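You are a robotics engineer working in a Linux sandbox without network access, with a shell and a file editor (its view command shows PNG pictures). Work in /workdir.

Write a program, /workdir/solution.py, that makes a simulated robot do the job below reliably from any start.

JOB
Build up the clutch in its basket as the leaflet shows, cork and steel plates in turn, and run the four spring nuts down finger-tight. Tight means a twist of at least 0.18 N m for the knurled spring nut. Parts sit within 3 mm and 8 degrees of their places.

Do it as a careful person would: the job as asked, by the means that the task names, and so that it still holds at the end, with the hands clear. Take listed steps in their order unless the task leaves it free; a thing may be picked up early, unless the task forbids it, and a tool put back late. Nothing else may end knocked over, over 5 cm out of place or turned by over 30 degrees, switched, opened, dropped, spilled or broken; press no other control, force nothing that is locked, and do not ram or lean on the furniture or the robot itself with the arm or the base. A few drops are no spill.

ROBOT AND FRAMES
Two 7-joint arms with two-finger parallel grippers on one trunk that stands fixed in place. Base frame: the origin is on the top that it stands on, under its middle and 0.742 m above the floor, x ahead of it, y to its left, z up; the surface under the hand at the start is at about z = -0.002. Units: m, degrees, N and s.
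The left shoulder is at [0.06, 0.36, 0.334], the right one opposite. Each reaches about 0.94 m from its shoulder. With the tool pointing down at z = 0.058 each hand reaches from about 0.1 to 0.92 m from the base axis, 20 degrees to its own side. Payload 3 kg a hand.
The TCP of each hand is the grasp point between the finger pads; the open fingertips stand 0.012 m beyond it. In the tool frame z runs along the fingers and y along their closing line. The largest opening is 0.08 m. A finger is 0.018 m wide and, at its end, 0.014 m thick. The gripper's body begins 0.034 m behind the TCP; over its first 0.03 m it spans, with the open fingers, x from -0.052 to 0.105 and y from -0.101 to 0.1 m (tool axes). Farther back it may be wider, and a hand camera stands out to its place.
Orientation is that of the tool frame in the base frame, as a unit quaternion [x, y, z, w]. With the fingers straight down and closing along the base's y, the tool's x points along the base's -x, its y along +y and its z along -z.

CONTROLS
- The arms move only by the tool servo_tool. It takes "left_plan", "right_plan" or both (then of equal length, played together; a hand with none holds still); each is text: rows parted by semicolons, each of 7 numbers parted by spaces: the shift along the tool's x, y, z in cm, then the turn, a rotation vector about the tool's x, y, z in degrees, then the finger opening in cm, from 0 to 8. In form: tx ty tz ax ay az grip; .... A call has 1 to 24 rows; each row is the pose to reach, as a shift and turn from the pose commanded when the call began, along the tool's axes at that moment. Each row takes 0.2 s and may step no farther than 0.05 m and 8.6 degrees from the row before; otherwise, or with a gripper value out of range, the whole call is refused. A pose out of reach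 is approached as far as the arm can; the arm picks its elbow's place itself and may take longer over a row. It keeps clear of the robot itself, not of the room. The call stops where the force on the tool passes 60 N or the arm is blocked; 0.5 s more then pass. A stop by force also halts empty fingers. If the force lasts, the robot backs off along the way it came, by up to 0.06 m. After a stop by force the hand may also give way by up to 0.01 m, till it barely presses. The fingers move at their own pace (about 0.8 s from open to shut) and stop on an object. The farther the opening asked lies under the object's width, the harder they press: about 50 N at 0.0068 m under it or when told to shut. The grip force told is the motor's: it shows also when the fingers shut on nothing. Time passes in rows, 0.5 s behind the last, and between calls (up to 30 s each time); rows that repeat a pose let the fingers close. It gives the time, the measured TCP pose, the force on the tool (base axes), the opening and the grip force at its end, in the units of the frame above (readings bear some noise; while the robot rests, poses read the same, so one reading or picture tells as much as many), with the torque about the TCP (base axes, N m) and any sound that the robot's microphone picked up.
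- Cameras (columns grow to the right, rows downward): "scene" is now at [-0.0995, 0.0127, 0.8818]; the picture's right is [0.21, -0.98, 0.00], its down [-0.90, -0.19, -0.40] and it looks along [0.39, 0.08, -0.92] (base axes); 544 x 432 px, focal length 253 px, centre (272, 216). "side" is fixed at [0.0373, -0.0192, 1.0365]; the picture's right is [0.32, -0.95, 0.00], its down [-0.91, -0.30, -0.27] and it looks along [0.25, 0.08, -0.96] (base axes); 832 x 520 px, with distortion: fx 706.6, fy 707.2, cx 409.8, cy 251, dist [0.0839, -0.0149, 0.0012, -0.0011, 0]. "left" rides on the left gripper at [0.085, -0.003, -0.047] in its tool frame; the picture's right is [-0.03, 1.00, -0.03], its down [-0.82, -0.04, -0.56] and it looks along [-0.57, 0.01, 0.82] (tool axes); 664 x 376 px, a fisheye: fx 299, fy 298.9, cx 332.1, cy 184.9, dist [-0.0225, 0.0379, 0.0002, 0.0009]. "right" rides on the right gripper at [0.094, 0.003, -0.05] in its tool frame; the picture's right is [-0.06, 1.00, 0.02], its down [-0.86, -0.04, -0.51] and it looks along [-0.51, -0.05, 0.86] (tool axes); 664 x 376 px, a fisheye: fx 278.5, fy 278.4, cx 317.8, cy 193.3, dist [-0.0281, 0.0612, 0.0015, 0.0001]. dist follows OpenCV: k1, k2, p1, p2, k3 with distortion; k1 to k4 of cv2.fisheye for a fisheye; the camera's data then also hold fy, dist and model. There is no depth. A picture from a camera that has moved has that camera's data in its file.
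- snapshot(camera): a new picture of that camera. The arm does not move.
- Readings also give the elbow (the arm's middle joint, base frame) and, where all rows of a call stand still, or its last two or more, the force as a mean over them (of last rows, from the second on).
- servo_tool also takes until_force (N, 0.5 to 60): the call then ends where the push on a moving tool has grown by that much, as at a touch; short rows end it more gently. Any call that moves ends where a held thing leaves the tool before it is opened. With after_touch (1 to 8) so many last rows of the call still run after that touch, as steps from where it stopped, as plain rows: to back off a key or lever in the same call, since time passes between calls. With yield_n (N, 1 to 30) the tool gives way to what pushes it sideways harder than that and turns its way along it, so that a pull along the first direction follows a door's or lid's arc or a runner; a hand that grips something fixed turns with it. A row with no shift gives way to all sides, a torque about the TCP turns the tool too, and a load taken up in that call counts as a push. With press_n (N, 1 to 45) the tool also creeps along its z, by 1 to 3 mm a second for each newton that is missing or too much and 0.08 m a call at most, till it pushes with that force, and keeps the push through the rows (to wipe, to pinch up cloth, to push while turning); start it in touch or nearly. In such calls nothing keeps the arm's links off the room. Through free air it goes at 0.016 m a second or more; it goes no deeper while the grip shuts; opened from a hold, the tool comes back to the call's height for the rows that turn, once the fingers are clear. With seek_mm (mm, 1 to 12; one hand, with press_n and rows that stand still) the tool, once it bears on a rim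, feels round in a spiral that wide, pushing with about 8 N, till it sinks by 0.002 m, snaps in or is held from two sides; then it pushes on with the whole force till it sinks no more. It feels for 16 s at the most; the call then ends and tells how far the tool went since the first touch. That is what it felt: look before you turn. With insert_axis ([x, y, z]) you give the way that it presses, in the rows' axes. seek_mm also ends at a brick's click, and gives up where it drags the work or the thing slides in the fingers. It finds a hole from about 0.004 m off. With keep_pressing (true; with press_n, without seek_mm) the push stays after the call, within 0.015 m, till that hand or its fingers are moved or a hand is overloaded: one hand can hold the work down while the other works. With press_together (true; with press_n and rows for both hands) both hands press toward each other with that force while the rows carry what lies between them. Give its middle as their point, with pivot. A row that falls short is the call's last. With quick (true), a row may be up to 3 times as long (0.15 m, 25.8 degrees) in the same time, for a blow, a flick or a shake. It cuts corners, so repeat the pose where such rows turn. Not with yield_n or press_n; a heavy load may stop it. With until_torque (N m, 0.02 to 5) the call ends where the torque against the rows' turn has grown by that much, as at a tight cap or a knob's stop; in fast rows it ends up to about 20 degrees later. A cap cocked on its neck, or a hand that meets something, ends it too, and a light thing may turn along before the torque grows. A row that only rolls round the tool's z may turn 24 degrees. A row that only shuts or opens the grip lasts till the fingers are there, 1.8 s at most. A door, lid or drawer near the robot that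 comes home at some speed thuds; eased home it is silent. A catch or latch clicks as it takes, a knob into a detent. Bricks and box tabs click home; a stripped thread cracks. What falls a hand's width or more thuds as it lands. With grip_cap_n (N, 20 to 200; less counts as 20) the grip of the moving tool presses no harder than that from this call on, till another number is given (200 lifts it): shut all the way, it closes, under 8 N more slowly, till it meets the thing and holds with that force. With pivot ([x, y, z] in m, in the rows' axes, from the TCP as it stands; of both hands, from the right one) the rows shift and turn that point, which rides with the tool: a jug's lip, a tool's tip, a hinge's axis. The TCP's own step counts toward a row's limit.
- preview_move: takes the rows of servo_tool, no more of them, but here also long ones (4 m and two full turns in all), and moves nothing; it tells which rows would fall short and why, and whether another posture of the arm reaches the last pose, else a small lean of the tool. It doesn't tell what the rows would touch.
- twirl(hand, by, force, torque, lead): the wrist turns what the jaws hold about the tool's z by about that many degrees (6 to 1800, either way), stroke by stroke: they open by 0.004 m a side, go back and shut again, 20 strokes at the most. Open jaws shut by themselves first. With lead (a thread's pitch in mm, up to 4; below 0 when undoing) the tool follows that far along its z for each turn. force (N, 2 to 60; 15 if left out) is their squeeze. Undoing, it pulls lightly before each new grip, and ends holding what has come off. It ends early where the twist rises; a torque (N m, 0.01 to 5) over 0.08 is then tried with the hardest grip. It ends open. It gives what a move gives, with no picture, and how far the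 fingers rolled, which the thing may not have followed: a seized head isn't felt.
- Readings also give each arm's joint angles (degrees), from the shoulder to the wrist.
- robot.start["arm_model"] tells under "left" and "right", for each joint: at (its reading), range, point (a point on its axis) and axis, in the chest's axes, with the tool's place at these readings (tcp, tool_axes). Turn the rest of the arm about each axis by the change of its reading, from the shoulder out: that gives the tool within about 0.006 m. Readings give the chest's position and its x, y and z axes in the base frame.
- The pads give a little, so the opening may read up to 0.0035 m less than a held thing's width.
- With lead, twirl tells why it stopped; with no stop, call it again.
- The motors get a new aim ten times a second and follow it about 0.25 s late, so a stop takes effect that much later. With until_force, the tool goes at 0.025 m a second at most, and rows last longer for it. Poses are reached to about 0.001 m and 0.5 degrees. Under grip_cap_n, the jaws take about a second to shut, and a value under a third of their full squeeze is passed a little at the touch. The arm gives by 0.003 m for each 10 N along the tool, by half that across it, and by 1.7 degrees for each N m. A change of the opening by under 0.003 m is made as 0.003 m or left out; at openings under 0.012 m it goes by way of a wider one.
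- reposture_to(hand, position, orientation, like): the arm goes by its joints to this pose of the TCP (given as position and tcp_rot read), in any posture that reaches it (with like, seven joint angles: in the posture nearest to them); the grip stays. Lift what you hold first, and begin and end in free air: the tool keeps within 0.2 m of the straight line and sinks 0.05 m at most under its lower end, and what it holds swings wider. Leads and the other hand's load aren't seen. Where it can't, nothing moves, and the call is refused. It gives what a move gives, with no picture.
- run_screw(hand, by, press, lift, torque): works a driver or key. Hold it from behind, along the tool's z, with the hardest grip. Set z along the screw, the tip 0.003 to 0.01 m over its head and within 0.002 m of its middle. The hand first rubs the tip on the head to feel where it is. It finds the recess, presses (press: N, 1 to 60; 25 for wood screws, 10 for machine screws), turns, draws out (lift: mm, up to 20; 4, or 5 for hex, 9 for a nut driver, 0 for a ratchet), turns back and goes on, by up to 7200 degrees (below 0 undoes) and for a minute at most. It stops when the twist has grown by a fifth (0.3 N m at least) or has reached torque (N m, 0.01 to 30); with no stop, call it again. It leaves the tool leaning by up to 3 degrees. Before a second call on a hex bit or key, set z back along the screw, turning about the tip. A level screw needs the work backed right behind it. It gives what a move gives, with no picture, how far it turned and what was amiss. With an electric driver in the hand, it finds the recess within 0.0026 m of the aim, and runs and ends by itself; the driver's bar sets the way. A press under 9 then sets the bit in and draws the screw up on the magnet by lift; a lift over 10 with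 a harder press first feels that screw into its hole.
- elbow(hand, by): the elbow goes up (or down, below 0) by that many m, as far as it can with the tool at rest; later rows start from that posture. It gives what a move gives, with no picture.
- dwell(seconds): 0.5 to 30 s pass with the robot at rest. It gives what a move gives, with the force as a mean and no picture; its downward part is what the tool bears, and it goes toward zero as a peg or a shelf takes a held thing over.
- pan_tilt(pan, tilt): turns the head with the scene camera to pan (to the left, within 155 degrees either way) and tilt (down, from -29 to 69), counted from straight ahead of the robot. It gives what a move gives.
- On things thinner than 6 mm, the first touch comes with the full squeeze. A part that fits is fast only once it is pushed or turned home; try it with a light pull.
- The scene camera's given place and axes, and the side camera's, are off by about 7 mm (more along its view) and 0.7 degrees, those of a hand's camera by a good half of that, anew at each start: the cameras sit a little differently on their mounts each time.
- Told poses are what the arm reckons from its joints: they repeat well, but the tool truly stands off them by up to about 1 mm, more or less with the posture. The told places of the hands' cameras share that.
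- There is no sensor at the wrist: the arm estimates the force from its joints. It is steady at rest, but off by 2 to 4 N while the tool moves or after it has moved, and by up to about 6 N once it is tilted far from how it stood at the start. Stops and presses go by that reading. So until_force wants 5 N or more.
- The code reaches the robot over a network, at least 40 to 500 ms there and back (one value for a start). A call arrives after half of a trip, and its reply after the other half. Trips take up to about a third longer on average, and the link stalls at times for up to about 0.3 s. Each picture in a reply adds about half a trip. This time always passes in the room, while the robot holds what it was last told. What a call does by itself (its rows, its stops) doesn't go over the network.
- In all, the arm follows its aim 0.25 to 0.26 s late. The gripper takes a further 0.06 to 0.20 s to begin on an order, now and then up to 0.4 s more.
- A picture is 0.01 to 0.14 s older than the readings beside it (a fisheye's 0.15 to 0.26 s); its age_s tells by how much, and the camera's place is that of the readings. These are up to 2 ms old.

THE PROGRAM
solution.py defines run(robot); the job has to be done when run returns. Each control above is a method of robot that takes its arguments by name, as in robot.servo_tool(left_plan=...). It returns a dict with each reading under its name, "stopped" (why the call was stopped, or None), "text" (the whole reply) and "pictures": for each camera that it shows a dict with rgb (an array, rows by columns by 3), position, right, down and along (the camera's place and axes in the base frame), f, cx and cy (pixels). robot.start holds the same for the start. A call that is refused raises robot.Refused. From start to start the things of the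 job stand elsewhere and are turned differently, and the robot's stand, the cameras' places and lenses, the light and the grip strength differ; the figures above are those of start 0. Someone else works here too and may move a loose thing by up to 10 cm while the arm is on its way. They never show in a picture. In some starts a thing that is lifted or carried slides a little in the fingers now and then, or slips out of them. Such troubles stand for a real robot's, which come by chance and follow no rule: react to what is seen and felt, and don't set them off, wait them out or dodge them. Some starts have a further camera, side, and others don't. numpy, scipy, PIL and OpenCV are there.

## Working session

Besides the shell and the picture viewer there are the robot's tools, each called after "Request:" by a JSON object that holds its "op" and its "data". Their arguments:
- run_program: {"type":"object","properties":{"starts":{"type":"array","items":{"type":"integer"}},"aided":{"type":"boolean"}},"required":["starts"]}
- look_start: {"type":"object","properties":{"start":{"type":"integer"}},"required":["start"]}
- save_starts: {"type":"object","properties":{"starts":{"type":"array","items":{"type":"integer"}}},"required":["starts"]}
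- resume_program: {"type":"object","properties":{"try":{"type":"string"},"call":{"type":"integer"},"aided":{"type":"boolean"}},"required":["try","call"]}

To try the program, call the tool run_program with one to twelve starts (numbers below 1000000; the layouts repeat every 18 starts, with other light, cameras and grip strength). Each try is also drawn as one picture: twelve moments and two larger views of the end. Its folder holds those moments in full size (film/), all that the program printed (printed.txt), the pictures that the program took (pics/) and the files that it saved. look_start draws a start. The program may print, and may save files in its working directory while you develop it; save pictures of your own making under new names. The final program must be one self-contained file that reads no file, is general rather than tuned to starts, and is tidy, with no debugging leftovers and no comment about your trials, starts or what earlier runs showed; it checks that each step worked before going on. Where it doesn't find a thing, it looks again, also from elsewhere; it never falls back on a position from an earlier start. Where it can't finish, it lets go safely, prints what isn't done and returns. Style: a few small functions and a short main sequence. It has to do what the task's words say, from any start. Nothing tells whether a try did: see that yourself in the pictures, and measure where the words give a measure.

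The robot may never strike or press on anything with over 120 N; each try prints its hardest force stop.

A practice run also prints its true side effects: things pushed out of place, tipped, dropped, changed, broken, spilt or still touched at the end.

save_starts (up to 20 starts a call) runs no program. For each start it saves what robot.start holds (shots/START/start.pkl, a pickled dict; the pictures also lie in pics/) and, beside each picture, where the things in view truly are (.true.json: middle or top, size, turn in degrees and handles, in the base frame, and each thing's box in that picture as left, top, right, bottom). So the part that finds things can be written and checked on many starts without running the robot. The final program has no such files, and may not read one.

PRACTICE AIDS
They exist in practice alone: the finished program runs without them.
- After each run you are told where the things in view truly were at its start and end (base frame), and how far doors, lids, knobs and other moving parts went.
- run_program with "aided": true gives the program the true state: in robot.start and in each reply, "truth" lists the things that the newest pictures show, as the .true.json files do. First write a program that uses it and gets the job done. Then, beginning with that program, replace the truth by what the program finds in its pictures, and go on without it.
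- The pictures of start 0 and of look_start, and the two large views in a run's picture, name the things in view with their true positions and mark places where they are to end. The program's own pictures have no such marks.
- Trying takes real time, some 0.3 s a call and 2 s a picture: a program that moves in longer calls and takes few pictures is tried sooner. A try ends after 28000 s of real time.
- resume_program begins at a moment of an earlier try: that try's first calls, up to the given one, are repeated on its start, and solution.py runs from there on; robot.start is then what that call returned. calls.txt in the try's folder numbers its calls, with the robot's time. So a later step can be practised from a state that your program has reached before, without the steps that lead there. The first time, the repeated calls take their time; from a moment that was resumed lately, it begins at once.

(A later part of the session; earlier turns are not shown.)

```bash
cd /workdir; ls; ls dev; wc -l src/*; cat src/10_head.py src/20_camera.py src/30_models.py
```

```text
dev
pics
runs
shots
solution.py
src
start0
stats.py
v
V0.pkl
base0.py
build.sh
cal.pkl
cam0.py
collect.py
data.py
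kit.pkl
lg.sh
mont.py
rounds.pkl
sm.sh
sol.py
spy.py
t1.py
t10.py
t11.py
t12.py
t13.py
t14.py
t15.py
t16.py
t17.py
t18.py
t19.py
t2.py
t20.py
t21.py
t3.py
t4.py
t5.py
t6.py
t7.py
t8.py
t9.py
t_cal.py
t_cal2.py
t_cal3.py
t_cal4.py
test1.py
test1b.py
test2.py
test3.py
test4.py
test5.py
test6.py
test7.py
test8.py
  108 src/10_head.py
  152 src/20_camera.py
  156 src/30_models.py
  128 src/40_fit.py
  142 src/45_find.py
  181 src/50_arm.py
  160 src/60_bench.py
  181 src/70_handle.py
  109 src/80_build.py
 1317 total
"""Builds up a multi-plate clutch in its basket and runs its spring nuts down.

Lengths are millimetres and angles are degrees; only the robot's interface uses metres.
"""
import copy
import itertools
from dataclasses import dataclass, field, replace

import cv2
import numpy as np
from numpy.lib.stride_tricks import sliding_window_view
from scipy import ndimage
from scipy.optimize import least_squares
from scipy.spatial.transform import Rotation

cv2.setNumThreads(1)

UP = np.array([0.0, 0.0, 1.0])


class Trouble(Exception):
    """A step did not work."""


# ---------------------------------------------------------------- geometry

def unit(v):
    return v / (np.linalg.norm(v, axis=-1, keepdims=True) + 1e-12)


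def toward(angle):
    """Level unit vector(s) at that azimuth."""
    a = np.radians(angle)
    return np.stack([np.cos(a), np.sin(a), np.zeros_like(a)], -1)


def azimuth(v):
    return np.degrees(np.arctan2(v[1], v[0]))


def wrap(angle, period=360):
    return (angle + period / 2) % period - period / 2


def apart(a, b):
    """Level distance."""
    return np.linalg.norm(np.asarray(a)[..., :2] - np.asarray(b)[..., :2], axis=-1)


def at_height(p, z):
    return np.array([p[0], p[1], z], float)


def grid(*axes):
    return np.stack(np.meshgrid(*axes, indexing="ij"), -1).reshape(-1, len(axes)).astype(float)


def turn(x=0.0, y=0.0, z=0.0):
    return Rotation.from_rotvec([x, y, z], degrees=True).as_matrix()


def turn_of(matrix):
    return Rotation.from_matrix(matrix).as_rotvec(degrees=True)


def downward(heading, pitch=0.0):
    """Tool axes with the fingers down and the camera facing heading; pitch raises the camera."""
    return turn(z=heading) @ turn(y=180 + pitch)


@dataclass(frozen=True)
class Pose:
    p: np.ndarray
    R: np.ndarray = field(default_factory=lambda: np.eye(3))
    scale: float = 1.0

    def __call__(self, points):
        return self.p + self.scale * np.asarray(points, float) @ self.R.T

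    def __matmul__(self, other):
        return Pose(self(other.p), self.R @ other.R, self.scale * other.scale)

    def inverse(self):
        return Pose(-self.p @ self.R / self.scale, self.R.T, 1 / self.scale)

    def shifted(self, by):
        return replace(self, p=self.p + by)

    def spun(self, angle):
        return replace(self, R=self.R @ turn(z=angle))

    @property
    def heading(self):
        return azimuth(self.R[:, 1]) - 90

    @property
    def tilt(self):
        return np.degrees(np.arccos(np.clip(self.R[2, 2], -1, 1)))


def angle_between(a, b):
    return np.linalg.norm(turn_of(a.R.T @ b.R))


def by_score(result):
    return result[-1]


# ---------------------------------------------------------------- hand cameras

LUMA_CHROMA = np.array([[0.33, 0.34, 0.33], [0.8, -0.8, 0.0], [0.4, 0.4, -0.8]], np.float32)
FINGER_PIECES = [[(0, 10), (15, 10), (15, -6), (0, -14)],
                 [(15, -6), (7, -6), (16, -24), (28, -22)],
                 [(28, -22), (12, -22), (0, -45), (28, -45)]]


def grain_of(colours):
    """Edge directions as doubled angles, each of a length that tends to 1 for a clear edge."""
    tones = cv2.GaussianBlur(colours @ LUMA_CHROMA.T, (0, 0), 0.7)
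    slope = ((np.gradient(tones, axis=0) + 1j * np.gradient(tones, axis=1)) ** 2).sum(-1)
    return slope / (abs(slope) + 60)


class View:
    """A picture of a hand's fisheye camera and the pose it was taken from."""

    def __init__(self, picture, tool, opening):
        self.rgb, self.tool, self.opening = picture["rgb"], tool, opening
        axes = np.array([picture["right"], picture["down"], picture["along"]]).T
        self.told = Pose(np.array(picture["position"]) * 1000, turn(*turn_of(axes)))
        self.eye = self.told
        self.focal = np.array([picture["f"], picture.get("fy", picture["f"])])
        self.centre = np.array([picture["cx"], picture["cy"]])
        self.lens = [*picture["dist"][::-1], 1.0]
        self.free = np.ones(self.rgb.shape[:2], np.uint8)

    def correct(self, mount, gains):
        """Applies the camera's true mount and white balance, and masks the fingers."""
        self.eye = self.told @ mount
        self.rgb = np.clip(self.rgb * gains + 0.5, 0, 255 * gains.min()).astype(np.uint8)
        rows, columns = np.indices(self.free.shape)
        self.free[np.hypot(columns - self.centre[0], rows - self.centre[1]) > 305] = 0
        for side, piece in itertools.product((-1, 1), FINGER_PIECES):
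            self.hide(self.tool([(x, side * (self.opening / 2 + y), z) for y, z in piece for x in (-10, 10)]))
        return self

    def hide(self, points):
        cv2.fillConvexPoly(self.free, cv2.convexHull(self.project(points).round().astype(np.int32)), 0)

    def project(self, points):
        q = (points - self.eye.p) @ self.eye.R
        across = np.hypot(q[..., 0], q[..., 1]) + 1e-9
        angle = np.arctan2(across, q[..., 2])
        return q[..., :2] * (angle * np.polyval(self.lens, angle ** 2) / across)[..., None] * self.focal + self.centre

    def rays(self, pixels):
        """Directions in the camera's own axes."""
        m = (pixels - self.centre) / self.focal
        table = np.linspace(0, 1.6, 800)
        angle = np.interp(np.linalg.norm(m, axis=-1), table * np.polyval(self.lens, table ** 2), table)[..., None]
        return np.concatenate([unit(m) * np.sin(angle), np.cos(angle)], -1)

    def colours(self, pixels):
        return cv2.remap(self.rgb, pixels.astype(np.float32), None, cv2.INTER_CUBIC,
                         borderMode=cv2.BORDER_REPLICATE).astype(np.float32)

    def sees(self, pixels):
        flat = pixels.astype(np.float32).reshape(-1, pixels.shape[-2], 2)
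        return cv2.remap(self.free, flat, None, cv2.INTER_NEAREST).reshape(pixels.shape[:-1]) > 0

    def edges(self, points, tangents, reach):
        """For each model point the best edge across it: its pixel, normal and a weight from 0 to 1."""
        pixels = self.project(points)
        along = unit(self.project(points + 0.1 * tangents) - pixels)
        normal = along[:, ::-1] * [1, -1]
        steps = np.arange(-reach - 1, reach + 1.1, 0.5)
        line = pixels[:, None] + steps[:, None] * normal[:, None]
        profile = np.mean([self.colours(line + k * along[:, None]) for k in (-1, 0, 1)], 0) @ LUMA_CHROMA.T
        slope = np.linalg.norm(profile[:, 2:] - profile[:, :-2], axis=-1)
        slope = ndimage.gaussian_filter1d(slope, 0.6, axis=1)
        before, middle, after = slope[:, :-2], slope[:, 1:-1], slope[:, 2:]
        peaks = middle * (middle >= before) * (middle > after)
        best = np.arange(len(points)), np.argmax(np.sqrt(peaks) * np.exp(-(steps[2:-2] / reach) ** 2), 1)
        bend = np.minimum(before[best] + after[best] - 2 * middle[best], -1e-3)
        offset = steps[2:-2][best[1]] + np.clip(0.25 * (before[best] - after[best]) / bend, -0.5, 0.5)
        found = pixels + offset[:, None] * normal
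        weight = np.clip((peaks[best] - 3) / 9, 0, 1) * self.sees(pixels) * self.sees(found)
        return found, normal, weight


def matched_rays(views):
    """Rays to the same feature in two views, as arrays: first view, its ray, second view, its ray."""
    sift = cv2.SIFT_create(1200, contrastThreshold=0.02, enable_precise_upscale=True)
    features = []
    for view in views:
        keys, codes = sift.detectAndCompute(cv2.cvtColor(view.rgb, cv2.COLOR_RGB2GRAY), None)
        features.append((np.array([k.pt for k in keys]), np.sqrt(codes / codes.sum(1, keepdims=True))))
    rows = []
    for (i, (pa, ca)), (j, (pb, cb)) in itertools.combinations(enumerate(features), 2):
        rows += [(i, *pa[m.queryIdx], j, *pb[m.trainIdx])
                 for m, second in cv2.BFMatcher().knnMatch(ca, cb, k=2) if m.distance < 0.8 * second.distance]
    rows = np.array(rows)
    rows = rows[apart(rows[:, 1:3], rows[:, 4:]) > 3]
    return rows[:, 0].astype(int), views[0].rays(rows[:, 1:3]), rows[:, 3].astype(int), views[0].rays(rows[:, 4:])


def cross_rays(eyes, matches):
    """How many pixels each pair of rays misses by, where they meet, and the sine of their angle."""
    places, axes = np.array([e.p for e in eyes]), np.array([e.R for e in eyes])
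    i, a, j, b = matches
    a, b, base = np.einsum("nij,nj->ni", axes[i], a), np.einsum("nij,nj->ni", axes[j], b), places[j] - places[i]
    na, nb, both = np.cross(base, a), np.cross(base, b), np.cross(a, b)
    miss = 290 * (na * b).sum(1) / np.sqrt((na ** 2 + nb ** 2).sum(1) + 1e-9)
    sine = np.linalg.norm(both, axis=1) + 1e-9
    return miss, places[i] + a * ((nb * both).sum(1) / sine ** 2)[:, None], sine


def pad_edges():
    """Edges of the fully opened finger pads, in the tool's axes."""
    return join(*[line for s in (-1, 1) for line in (segment((9, 49.2 * s, -3), (9, 49.2 * s, 7), 6),
                                                      segment((9, 42 * s, 9.3), (9, 47 * s, 9.3), 6))])


def calibrate(views):
    """The camera's true mount and white balance from overlapping views, and a point cloud of the bench."""
    def mount(x):
        return Pose(x[:3], turn(*x[3:]))

    def ray_misses(x):
        return cross_rays([v.told @ mount(x) for v in views], matches)[0]

    def on_tool(x):
        riding.eye = seat @ mount(x)
        return riding

    matches, x = matched_rays(views), np.zeros(6)
    for tolerance in (3, 1, 0.4):
        x = least_squares(ray_misses, x, loss="cauchy", f_scale=tolerance).x

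    seats = [v.tool.inverse() @ v.told for v in views]
    seat = Pose(np.mean([s.p for s in seats], 0), Rotation.from_matrix([s.R for s in seats]).mean().as_matrix())
    riding = copy.copy(views[0])
    riding.rgb = (sum(v.rgb.astype(np.uint16) for v in views) // len(views)).astype(np.uint8)
    points, tangents = pad_edges()

    def all_misses(x):
        rays = ray_misses(x) / 0.4
        pads = weight * ((on_tool(x).project(points) - found) * normal).sum(1)
        return np.r_[np.sign(rays) * np.sqrt(np.log1p(rays ** 2) * 60 / len(rays)), 3 * pads]

    for reach in (14, 5, 3):
        found, normal, weight = on_tool(x).edges(points, tangents, reach)
        x = least_squares(all_misses, x).x
    miss, cloud, sine = cross_rays([v.told @ mount(x) for v in views], matches)
    pixels = np.concatenate([v.rgb[::8, 60:-60:8].reshape(-1, 3) for v in views]).astype(float)
    pixels = pixels[(pixels.min(1) > 60) & (pixels.max(1) < 240) & (pixels.max(1) < 1.6 * pixels.min(1))]
    grey = np.median(pixels / pixels.mean(1, keepdims=True), 0)
    return mount(x), grey.min() / grey, cloud[(abs(miss) < 0.7) & (sine > 0.25)]


# ---------------------------------------------------------------- shapes of the parts
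# An outline gives points on a part's visible edges and their tangents, for an eye in the part's
# own frame: z along its axis, zero at its underside. All of it grows with the kit's scale.

TRAY_TOP, RAIL_TOP, PEG_TOP = 15.0, 19.0, 22.0
RING_OUT, RING_IN = 49.7, 38.0
TAB_OUT, TOOTH_IN = 55.5, 34.7
CORK_TOP, STEEL_TOP = 3.0, 2.0
PLATE_FACE, PLATE_RIM, BOSS_TOP, BOSS_RADIUS = 4.8, 5.5, 16.6, 13.2
WALL_IN, WALL_OUT, WALL_TOP = 51.8, 55.5, 44.0
HUB_FLOOR, HUB_TOP = 27.0, 40.0
POST_CIRCLE, POST_TOP, STUD_TOP = 27.7, 63.0, 76.0
SPRING_RADIUS, SPRING_TOP = 7.75, 20.0
NUT_RADIUS, NUT_TOP = 8.4, 11.0
HEAD_RADIUS, STEM_RADIUS, STEM_TOP, BUTTON_TOP = 9.3, 3.85, 10.5, 20.0


def join(*outlines):
    return tuple(np.concatenate(column) for column in zip(*outlines))


def segment(a, b, count):
    return np.linspace(a, b, count), np.tile(unit(np.subtract(b, a)), (count, 1))


def arc(radius, z, angles, centre=(0, 0, 0)):
    angles = np.ravel(angles).astype(float)
    return radius * toward(angles) + z * UP + centre, toward(angles + 90)


def circle(radius, z, count, centre=(0, 0, 0)):
    return arc(radius, z, (np.arange(count) + 0.5) * 360 / count, centre)


def repeated(count, *outlines):
    points, tangents = join(*outlines)
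    return join(*[(points @ R.T, tangents @ R.T) for R in (turn(z=k * 360 / count) for k in range(count))])


def rim(radius, low, high, angles, eye, inner=False):
    """Where a round wall meets what lies behind it: its foot where the wall shows, else its top."""
    points, tangents = arc(radius, high, angles)
    points[(toward(np.ravel(angles)) @ eye > radius) != inner, 2] = low
    return points, tangents


def flanks(radius, low, high, count, eye, centre=(0, 0, 0)):
    sight = eye - centre
    half = np.degrees(np.arccos(min(radius / np.hypot(*sight[:2]), 1)))
    feet = radius * toward(azimuth(sight) + np.array([-half, half])) + centre
    return join(*[segment(foot + low * UP, foot + high * UP, count) for foot in feet])


def spokes(period, offsets):
    return np.add.outer(np.arange(0, 360, period), offsets)


CORK_MARKS = repeated(8, segment((TAB_OUT, -3.5, 2.3), (TAB_OUT, 3.5, 2.3), 3),
                      *[segment((51.7, y, 2.3), (53.8, y, 2.3), 2) for y in (-5.6, 5.6)])
STEEL_MARKS = repeated(12, segment((TOOTH_IN, -1.6, STEEL_TOP), (TOOTH_IN, 1.6, STEEL_TOP), 2),
                       arc(RING_IN, STEEL_TOP, [12, 18]),
                       *[segment((36.3, y, 1.5), (37, y, 1.5), 1) for y in (-3.6, 3.6)])
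PLATE_MARKS = repeated(4, circle(5.15, PLATE_FACE, 12, (POST_CIRCLE, 0, 0)))
BASKET_MARKS = repeated(8, arc(WALL_IN, WALL_TOP, np.arange(12.5, 35, 5)), arc(WALL_OUT, WALL_TOP, np.arange(12.5, 35, 5)),
                        *[segment((52.3, y, WALL_TOP), (53.7, y, WALL_TOP), 2) for y in (-8.2, 8.2)])


def cork_outline(eye):
    return join(CORK_MARKS, arc(RING_OUT, CORK_TOP, spokes(45, [10, 19, 26, 35])),
                rim(RING_IN, 0.7, 2.3, spokes(15, [7.5]), eye, inner=True))


def steel_outline(eye):
    return join(STEEL_MARKS, circle(RING_OUT, STEEL_TOP, 48))


def plate_outline(eye):
    return join(PLATE_MARKS, rim(RING_OUT, 0.5, PLATE_RIM - 0.5, spokes(10, [5]), eye), circle(4.5, BOSS_TOP, 12))


def basket_outline(eye):
    posts = [flanks(4.5, HUB_TOP + 3, POST_TOP - 3, 5, eye, POST_CIRCLE * toward(a)) for a in range(0, 360, 90)]
    return join(BASKET_MARKS, repeated(6, segment((-3, 9.3, HUB_TOP), (3, 9.3, HUB_TOP), 3)), *posts)


def turned_outline(eye, drums, bore=None):
    """The visible edges of stacked drums, each given as radius, foot and top."""
    pieces = [circle(bore, z, 16) for z, shows in ((0, eye[2] < 0), (drums[-1][2], eye[2] > drums[-1][2])) if bore and shows]
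    for radius, low, high in drums:
        pieces.append(flanks(radius, low + 1.5, high - 1.5, int((high - low) / 2.5), eye))
        for z, shows in ((low, eye[2] < low), (high, eye[2] > high)):
            near_side = azimuth(eye) + np.linspace(-72, 72, round(1.1 * radius))
            pieces.append(circle(radius, z, round(2.4 * radius)) if shows else arc(radius, z, near_side))
    points, tangents = join(*pieces)
    sight = points[:, None] + unit(eye - points)[:, None] * np.arange(1, 25)[:, None]
    hidden = np.any([(apart(sight, (0, 0)) < radius - 0.3) & (sight[..., 2] > low) & (sight[..., 2] < high)
                     for radius, low, high in drums], (0, 2))
    return points[~hidden], tangents[~hidden]


def spring_outline(eye):
    return turned_outline(eye, [(7.4, 1.1, 19.1)], 5.4)


def nut_outline(eye):
    return turned_outline(eye, [(8.1, -0.5, NUT_TOP)], 2.8)


def button_outline(eye):
    return turned_outline(eye, [(3.7, 0.4, 11.0), (9.0, 11.0, 19.3)])


@dataclass(frozen=True, eq=False)
class Kind:
    """A sort of part. The jaws close across span (from its axis), with their tips at level.

    Over the basket it may be let go once its underside is lower than caught.
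    """
    name: str
    outline: object
    radius: float
    height: float
    span: tuple
    level: float
    caught: float
    period: float = 15
    marks: tuple = None


CORK = Kind("cork plate", cork_outline, TAB_OUT, CORK_TOP, (37.0, TAB_OUT), -2.0, 48, 45, CORK_MARKS)
STEEL = Kind("steel plate", steel_outline, RING_OUT, STEEL_TOP, (TOOTH_IN, RING_OUT), -2.0, 48, 30, STEEL_MARKS)
PLATE = Kind("pressure plate", plate_outline, RING_OUT, PLATE_RIM, (-BOSS_RADIUS, BOSS_RADIUS), 7.5, 42, 90, PLATE_MARKS)
BUTTON = Kind("thrust button", button_outline, HEAD_RADIUS, BUTTON_TOP, (-HEAD_RADIUS, HEAD_RADIUS), 12.5, 50)
SPRING = Kind("spring", spring_outline, SPRING_RADIUS, SPRING_TOP, (-SPRING_RADIUS, SPRING_RADIUS), 10.0, 58)
NUT = Kind("spring nut", nut_outline, NUT_RADIUS, NUT_TOP, (-NUT_RADIUS, NUT_RADIUS), 4.5, 72.5)


@dataclass(eq=False)
class Part:
    kind: Kind
    pose: Pose
    score: float = 20.0

    @property
    def middle(self):
        return self.pose([0, 0, self.kind.height / 2])

    def hull(self):
        return self.pose(np.concatenate([circle(self.kind.radius, z, 24)[0] for z in (0, self.kind.height)]))

    def covers(self, points, margin):
        """Which points lie under or over it."""
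        distance = apart(points, self.middle)
        return (distance > self.kind.span[0] * self.pose.scale - margin) & (distance < apart(self.hull(), self.middle).max() + margin)
```

```bash
cd /workdir; cat src/40_fit.py src/45_find.py
```

```text
# ---------------------------------------------------------------- measuring

def nudged(pose, step):
    return Pose(pose.p + step[:3], turn(*step[3:6]) @ pose.R, pose.scale * (1 + step[6]))


def fit(views, outline, pose, shift=(5, 5, 5), lean=0.0, spin=10.0, grow=0.0, reaches=(5, 3, 2, 2)):
    """Moves a pose until the outline lies on the views' edges, about as far as the bounds allow.

    Gives the pose and the share of the outline that was found.
    """
    bounds = np.array([*shift, lean, lean, spin, grow]) + 1e-6
    probes = np.diag([0.1] * 6 + [0.001])
    moved, support = np.zeros(7), 0.0
    for reach in reaches:
        rows, seen = [], 0
        for view in views:
            points, tangents = outline(pose.inverse()(view.eye.p))
            pixels = view.project(pose(points))
            found, normal, weight = view.edges(pose(points), tangents @ pose.R.T, reach)
            slopes = [((view.project(nudged(pose, d)(points)) - pixels) * normal).sum(1) / d.sum() for d in probes]
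            rows.append(np.column_stack([*slopes, ((found - pixels) * normal).sum(1), weight]))
            seen += max(view.sees(pixels).sum(), 0.3 * len(points))
        rows = np.concatenate(rows)
        slopes, miss, weight = rows[:, :7], rows[:, 7], rows[:, 8]
        step = np.zeros(7)
        for tolerance in np.geomspace(reach, 0.5, 6):
            trust = weight / (1 + ((miss - slopes @ step) / tolerance) ** 2)
            step = np.linalg.solve(slopes.T * trust @ slopes + np.diag(bounds ** -2),
                                   slopes.T @ (trust * miss) - moved / bounds ** 2)
        pose, moved = nudged(pose, step), moved + step
        support = (weight * np.exp(-(miss - slopes @ step) ** 2)).sum() / seen
    return pose, support


def search(views, guesses, reach):
    """The guess of a small part whose outline follows the views' edges best, shifted by up to reach."""
    shifts = grid(*[np.arange(-r, r + 0.1, 0.8) for r in reach])
    middle, scores = guesses[0].middle, np.zeros((len(guesses), len(shifts)), np.float32)
    for view in views:
        moves = (view.project(middle + shifts) - view.project(middle)).round().astype(int)
        far = abs(moves).max()
        corner = view.project(middle).round() - far - 60
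        patch = corner + np.dstack(np.indices((2 * far + 121,) * 2))
        grain = ndimage.gaussian_filter(grain_of(110 * np.log(view.colours(patch) + 25)), 0.6)
        windows = sliding_window_view(grain * view.sees(patch), (2 * far + 1,) * 2)
        for score, guess in zip(scores, guesses):
            points, tangents = guess.kind.outline(guess.pose.inverse()(view.eye.p))
            pixels = view.project(guess.pose(points))
            along = unit(view.project(guess.pose(points + 0.1 * tangents)) - pixels) @ [1, 1j]
            cells = np.clip(pixels - corner - far + 0.5, 0, 120).astype(int)
            match = -np.tensordot(along ** -2, windows[*cells.T], 1).real - 0.2 * view.sees(pixels).sum()
            score += match[*(moves + far).T] / len(views)
    best, shift = np.unravel_index(np.argmax(scores), scores.shape)
    return Part(guesses[best].kind, guesses[best].pose.shifted(shifts[shift]), scores.max())


def tints(colours):
    """How warm, how red and how blue each colour is, from 0 to 1."""
    red, green, blue = np.moveaxis(colours, -1, 0)
    warmth, redness = (red - blue) / (red + blue + 20), (red - green) / (red + green + 20)
    return np.clip([(warmth - 0.05) / 0.08, (redness - 0.15) / 0.1, (-warmth - 0.12) / 0.1], 0, 1)


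class Chart:
    """A grid on which views are laid out as seen from above, in the base frame or a given one."""

    def __init__(self, low, high, pitch, frame=Pose(np.zeros(3))):
        self.low, self.pitch, self.frame = np.array(low[:2], float), pitch, frame
        self.xy = np.stack(np.meshgrid(*[np.arange(a, b, pitch, dtype=float) for a, b in zip(low[:2], high[:2])],
                                       indexing="ij"), -1)

    def picture(self, view, z):
        """The view's colours on the grid at that height, and where they are of use."""
        pixels = view.project(self.frame(np.dstack([self.xy, np.full(self.xy.shape[:2], z)])))
        eye = self.frame.inverse()(view.eye.p)
        return view.colours(pixels), view.sees(pixels) & (apart(self.xy, eye) < 1.7 * (eye[2] - z))

    def cells(self, points):
        index = np.round((np.asarray(points)[..., :2] - self.low) / self.pitch).astype(int)
        return tuple(np.moveaxis(np.clip(index, 0, np.array(self.xy.shape[:2]) - 1), -1, 0))

    def grain(self, views, z):
        """Edge directions that the views agree on at that height, as doubled angles."""
        total, count = 0, 0.5
        for view in views:
            colours, good = self.picture(view, z)
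            total, count = total + good * grain_of(colours), count + good
        return total / count

    def vote(self, views, z):
        """The tints at that height, averaged over the views."""
        total, count = 0, 0
        for view in views:
            colours, good = self.picture(view, z)
            total, count = total + good * tints(colours), count + good
        return total / np.maximum(count, 2.5)

    def peaks(self, score, spacing, least):
        tops = (score == ndimage.maximum_filter(score, int(2 * spacing / self.pitch))) & (score > least)
        return sorted(zip(score[tops], self.xy[tops]), key=lambda top: -top[0])

    def circles(self, grain, radii):
        """How well circles of these radii about each cell follow the grain."""
        span = np.arange(-int(64 / self.pitch), int(64 / self.pitch) + 1) * self.pitch
        around = np.add.outer(span, 1j * span)
        band = sum(np.exp(-((abs(around) - r) / self.pitch) ** 2) for r in radii)
        kernel = band * np.exp(2j * np.angle(around)) / band.sum()
        return sum(cv2.filter2D(part(grain).astype(np.float32), -1, part(kernel)) for part in (np.real, np.imag))

    def best_turn(self, grain, marks, centre, period, scales):
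        """The pose about centre at which the marks follow the grain best, and how well."""
        points, tangents = (v[:, 0] + 1j * v[:, 1] for v in marks)
        shifts = np.add.outer([-1, 0, 1], [-1j, 0, 1j]).ravel() * self.pitch
        angle, scale, shift = (a.reshape(-1, 1) for a in np.meshgrid(np.arange(0, period, 1.5), scales, shifts))
        spin = np.exp(1j * np.radians(angle))
        placed = complex(*centre[:2]) + shift + scale * spin * points
        score = -(grain[self.cells(np.dstack([placed.real, placed.imag]))] / (spin * tangents) ** 2).real.mean(1)
        k = np.argmax(score)
        return self.frame @ Pose(centre + [shift[k, 0].real, shift[k, 0].imag, 0], turn(z=angle[k, 0]), scale[k, 0]), score[k]


def facing(views, point, most=5):
    """The nearest views that show the point."""
    showing = [v for v in views if v.sees(v.project(point[None]))[0]]
    return sorted(showing or views, key=lambda v: np.linalg.norm(v.eye.p - point))[:most]


# ---------------------------------------------------------------- finding things

BENCH_AREA = (20, -500), (620, 520)
LANE = 220.0
FAINT, SURE = 6.0, 10.0


def find_basket(views, cloud):
    """The basket's pose: on the table top, with a post on its x axis, at the kit's scale."""
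    chart = Chart(*BENCH_AREA, 1.5)
    racked = np.median(cloud[abs(cloud[:, 2] - 15) < 35, 2])
    grain = chart.grain(views, racked)
    scale = max(np.arange(0.92, 1.15, 0.02), key=lambda k: sum(
        score for score, _ in chart.peaks(chart.circles(grain, [RING_IN * k, RING_OUT * k]), 60, 0)[:5]))
    table = racked - RAIL_TOP - CORK_TOP
    grain = chart.grain(views, table + WALL_TOP * scale)
    rounds = chart.peaks(chart.circles(grain, [WALL_IN * scale, WALL_OUT * scale]), 60, 0)[:4]
    pose, score = max((chart.best_turn(grain, BASKET_MARKS, at_height(xy, table), 45, [scale]) for _, xy in rounds), key=by_score)
    if score < 0.25:
        raise Trouble("the basket is not in sight")
    return max((fit(facing(views, pose.p, 10), basket_outline, pose.spun(a), grow=0.03) for a in (0, 45, 90, 135)), key=by_score)[0]


class Leaflet:
    """The slanted sheet behind the work. Beyond a lane at either end, other sheets may stand in line with it."""

    def __init__(self, cloud, basket):
        x, y, z = (cloud - basket.p).T
        points = cloud[(x > 120) & (x < 550) & (abs(y) < 300) & (z > 35)]
        slant = np.array([np.median(points[:, 0] - 0.6 * points[:, 2]), 0, 0.6])
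        self.slant = least_squares(lambda slant: self.before(points, slant), slant, loss="cauchy", f_scale=3).x
        self.ends = np.percentile(self.along(points[abs(self.before(points, self.slant)) < 6]), [1, 99]) + [-30, 30]

    @staticmethod
    def before(points, slant):
        return slant[0] + points[..., 1:] @ slant[1:] - points[..., 0]

    def along(self, points):
        return points[..., 1] + self.slant[1] * points[..., 0]

    def gap(self, points):
        """How far the points keep off it."""
        beside = abs(self.along(points) - self.ends.mean()) - np.ptp(self.ends) / 2
        return np.maximum(self.before(points, self.slant), np.minimum(beside, LANE - beside))


def not_edge_on(views, plate):
    return [view for view in views if unit(view.eye.p - plate.middle) @ plate.pose.R[:, 2] > 0.35] or views


def warmth(views, ring):
    """The share of a ring's face that has the colour of cork."""
    face = ring.pose(circle((RING_IN + RING_OUT) / 2, ring.kind.height, 48)[0])[None]
    samples = [tints(view.colours(view.project(face)))[0][view.sees(view.project(face))] for view in not_edge_on(views, ring)]
    return np.concatenate([[0.5], *samples]).mean()


def measure_plate(views, plate, lean):
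    pose, support = fit(not_edge_on(views, plate), plate.kind.outline, plate.pose, lean=lean)
    return Part(plate.kind, pose, 13 * support)


def find_plates(views, basket):
    """The loose cork, steel and pressure plates that lie about level."""
    chart, found = Chart(*BENCH_AREA, 1.5), []
    for z in basket.p[2] + np.array([RAIL_TOP, TRAY_TOP, TRAY_TOP / 2, 0]) + 2.5:
        grain = chart.grain(views, z)
        for _, xy in chart.peaks(chart.circles(grain, basket.scale * np.array([RING_IN, RING_OUT])), 30, 0.25):
            if apart(xy, basket.p) > 60 and all(apart(xy, plate.middle) > 30 for plate in found):
                turns = {kind: chart.best_turn(grain, kind.marks, at_height(xy, z - 2.5), kind.period, [basket.scale])
                         for kind in (CORK, STEEL, PLATE)}
                kind = max(turns, key=lambda kind: turns[kind][1])
                plate = measure_plate(facing(views, at_height(xy, z), 8), Part(kind, turns[kind][0]), lean=0)
                found += [plate] * bool(plate.score > FAINT)
    return found


def find_stray(views, guess, basket, reach):
    """The best match for a loose plate that lies within reach of the guess, at any slant."""
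    kind, rounds, found = guess.kind, [], []
    for slant in grid(*[range(-45, 46, 9)] * 2):
        chart = Chart([-reach - 45] * 2, [reach + 45] * 2, 2.5, Pose(at_height(guess.middle, basket.p[2] + 36), turn(*slant)))
        for z in range(-35, 36, 5) if np.hypot(*slant) < 47 else ():
            scores = chart.circles(chart.grain(views, z), basket.scale * np.array([RING_IN, RING_OUT]))
            peaks = chart.peaks(scores * (apart(chart.xy, (0, 0)) < reach), 10, 0)
            rounds += [(np.r_[chart.frame(at_height(xy, z)), slant / 2], chart, at_height(xy, z), score) for score, xy in peaks[:3]]
    while rounds and len(found) < 30:
        key, chart, centre, _ = max(rounds, key=by_score)
        rounds = [other for other in rounds if np.linalg.norm(other[0] - key) > 8]
        pose, _ = chart.best_turn(chart.grain(views, centre[2]), kind.marks, centre - kind.height * UP, kind.period, [basket.scale])
        found.append(measure_plate(views, Part(kind, pose), lean=6))
    for plate in sorted(found, key=lambda plate: -plate.score):
        sunk = apart(plate.middle, basket.p) < 25 and plate.pose.p[2] < basket(HUB_TOP * UP)[2] - 1 and plate.pose.tilt < 8
        if not sunk and (warmth(views, plate) > 0.35) == (kind is CORK):
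            return plate
    return replace(guess, score=0)


def find_spots(views, chart, levels, scale, plates=()):
    """Small red or golden things, as rough guesses of springs and nuts."""
    scores, reds = [], []
    distance = np.hypot(*np.mgrid[-10:11, -10:11]) * chart.pitch
    covered = np.any([apart(chart.xy, plate.middle) < plate.kind.radius * scale + 4 for plate in plates], 0)
    for z in levels:
        warm, red, _ = chart.vote(views, z)
        warm = ndimage.white_tophat(np.maximum(warm, covered), size=(19, 1))
        warm = ndimage.convolve(warm, (distance < 7) / (distance < 7).sum())
        scores.append(warm - 0.5 * ndimage.maximum_filter(warm, footprint=abs(distance - 18.5) < 1.5))
        reds.append(ndimage.uniform_filter(red, 5))
    spots = []
    for _, xy in chart.peaks(np.max(scores, 0), 12, 0.35):
        layer = np.argmax([score[chart.cells(xy)] for score in scores])
        kind = SPRING if reds[layer][chart.cells(xy)] > 0.4 else NUT
        spots.append(Part(kind, Pose(at_height(xy, levels[layer] - kind.height / 2), scale=scale)))
    return spots


def identify(views, spot):
    """What small part is at a spot and how it lies."""
    lying = [turn(z=angle) @ turn(y=90) for angle in range(0, 360, 12)]
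    guesses = [Part(kind, Pose(spot.middle - axes[:, 2] * spot.pose.scale * kind.height / 2, axes, spot.pose.scale))
               for kind in ([SPRING] if spot.kind is SPRING else [NUT, BUTTON])
               for axes in [np.eye(3), *lying] + [turn(x=180)] * (kind is BUTTON)]
    part = search(views, guesses, (10, 10, 10))
    return replace(part, pose=fit(views, part.kind.outline, part.pose, (2, 2, 2), reaches=(3, 2, 2))[0])


def fixture_heights(chart, views, basket, parts):
    """A height map of the blue racks and tray with their rails and pegs, and of the basket."""
    covered = np.any([part.covers(chart.xy, 3) for part in parts], 0)
    smeared = np.any([part.covers(chart.xy, 20) for part in parts if not part.kind.marks], 0)
    warm, _, blue = chart.vote(views, basket.p[2] + RAIL_TOP)
    pegs = ndimage.binary_closing(blue > 0.6, iterations=3) & (warm + blue < 0.3) & ~covered
    rails = (warm > 0.3) & (blue < 0.15) & ~covered & ~smeared
    slabs = ndimage.binary_closing(chart.vote(views, basket.p[2] + 12)[2] > 0.5, iterations=2)
    heights = np.select([pegs, rails, slabs], [PEG_TOP, RAIL_TOP, TRAY_TOP], 0.0)
    towers = [(0 * UP, 66, 22), (0 * UP, WALL_OUT, WALL_TOP + 2), (0 * UP, BOSS_RADIUS, 57)]
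    for centre, radius, top in towers + [(POST_CIRCLE * toward(a), 6, STUD_TOP) for a in range(0, 360, 90)]:
        heights[apart(chart.xy, basket(centre)) < radius * basket.scale] = top * basket.scale
    return basket.p[2] + heights
```

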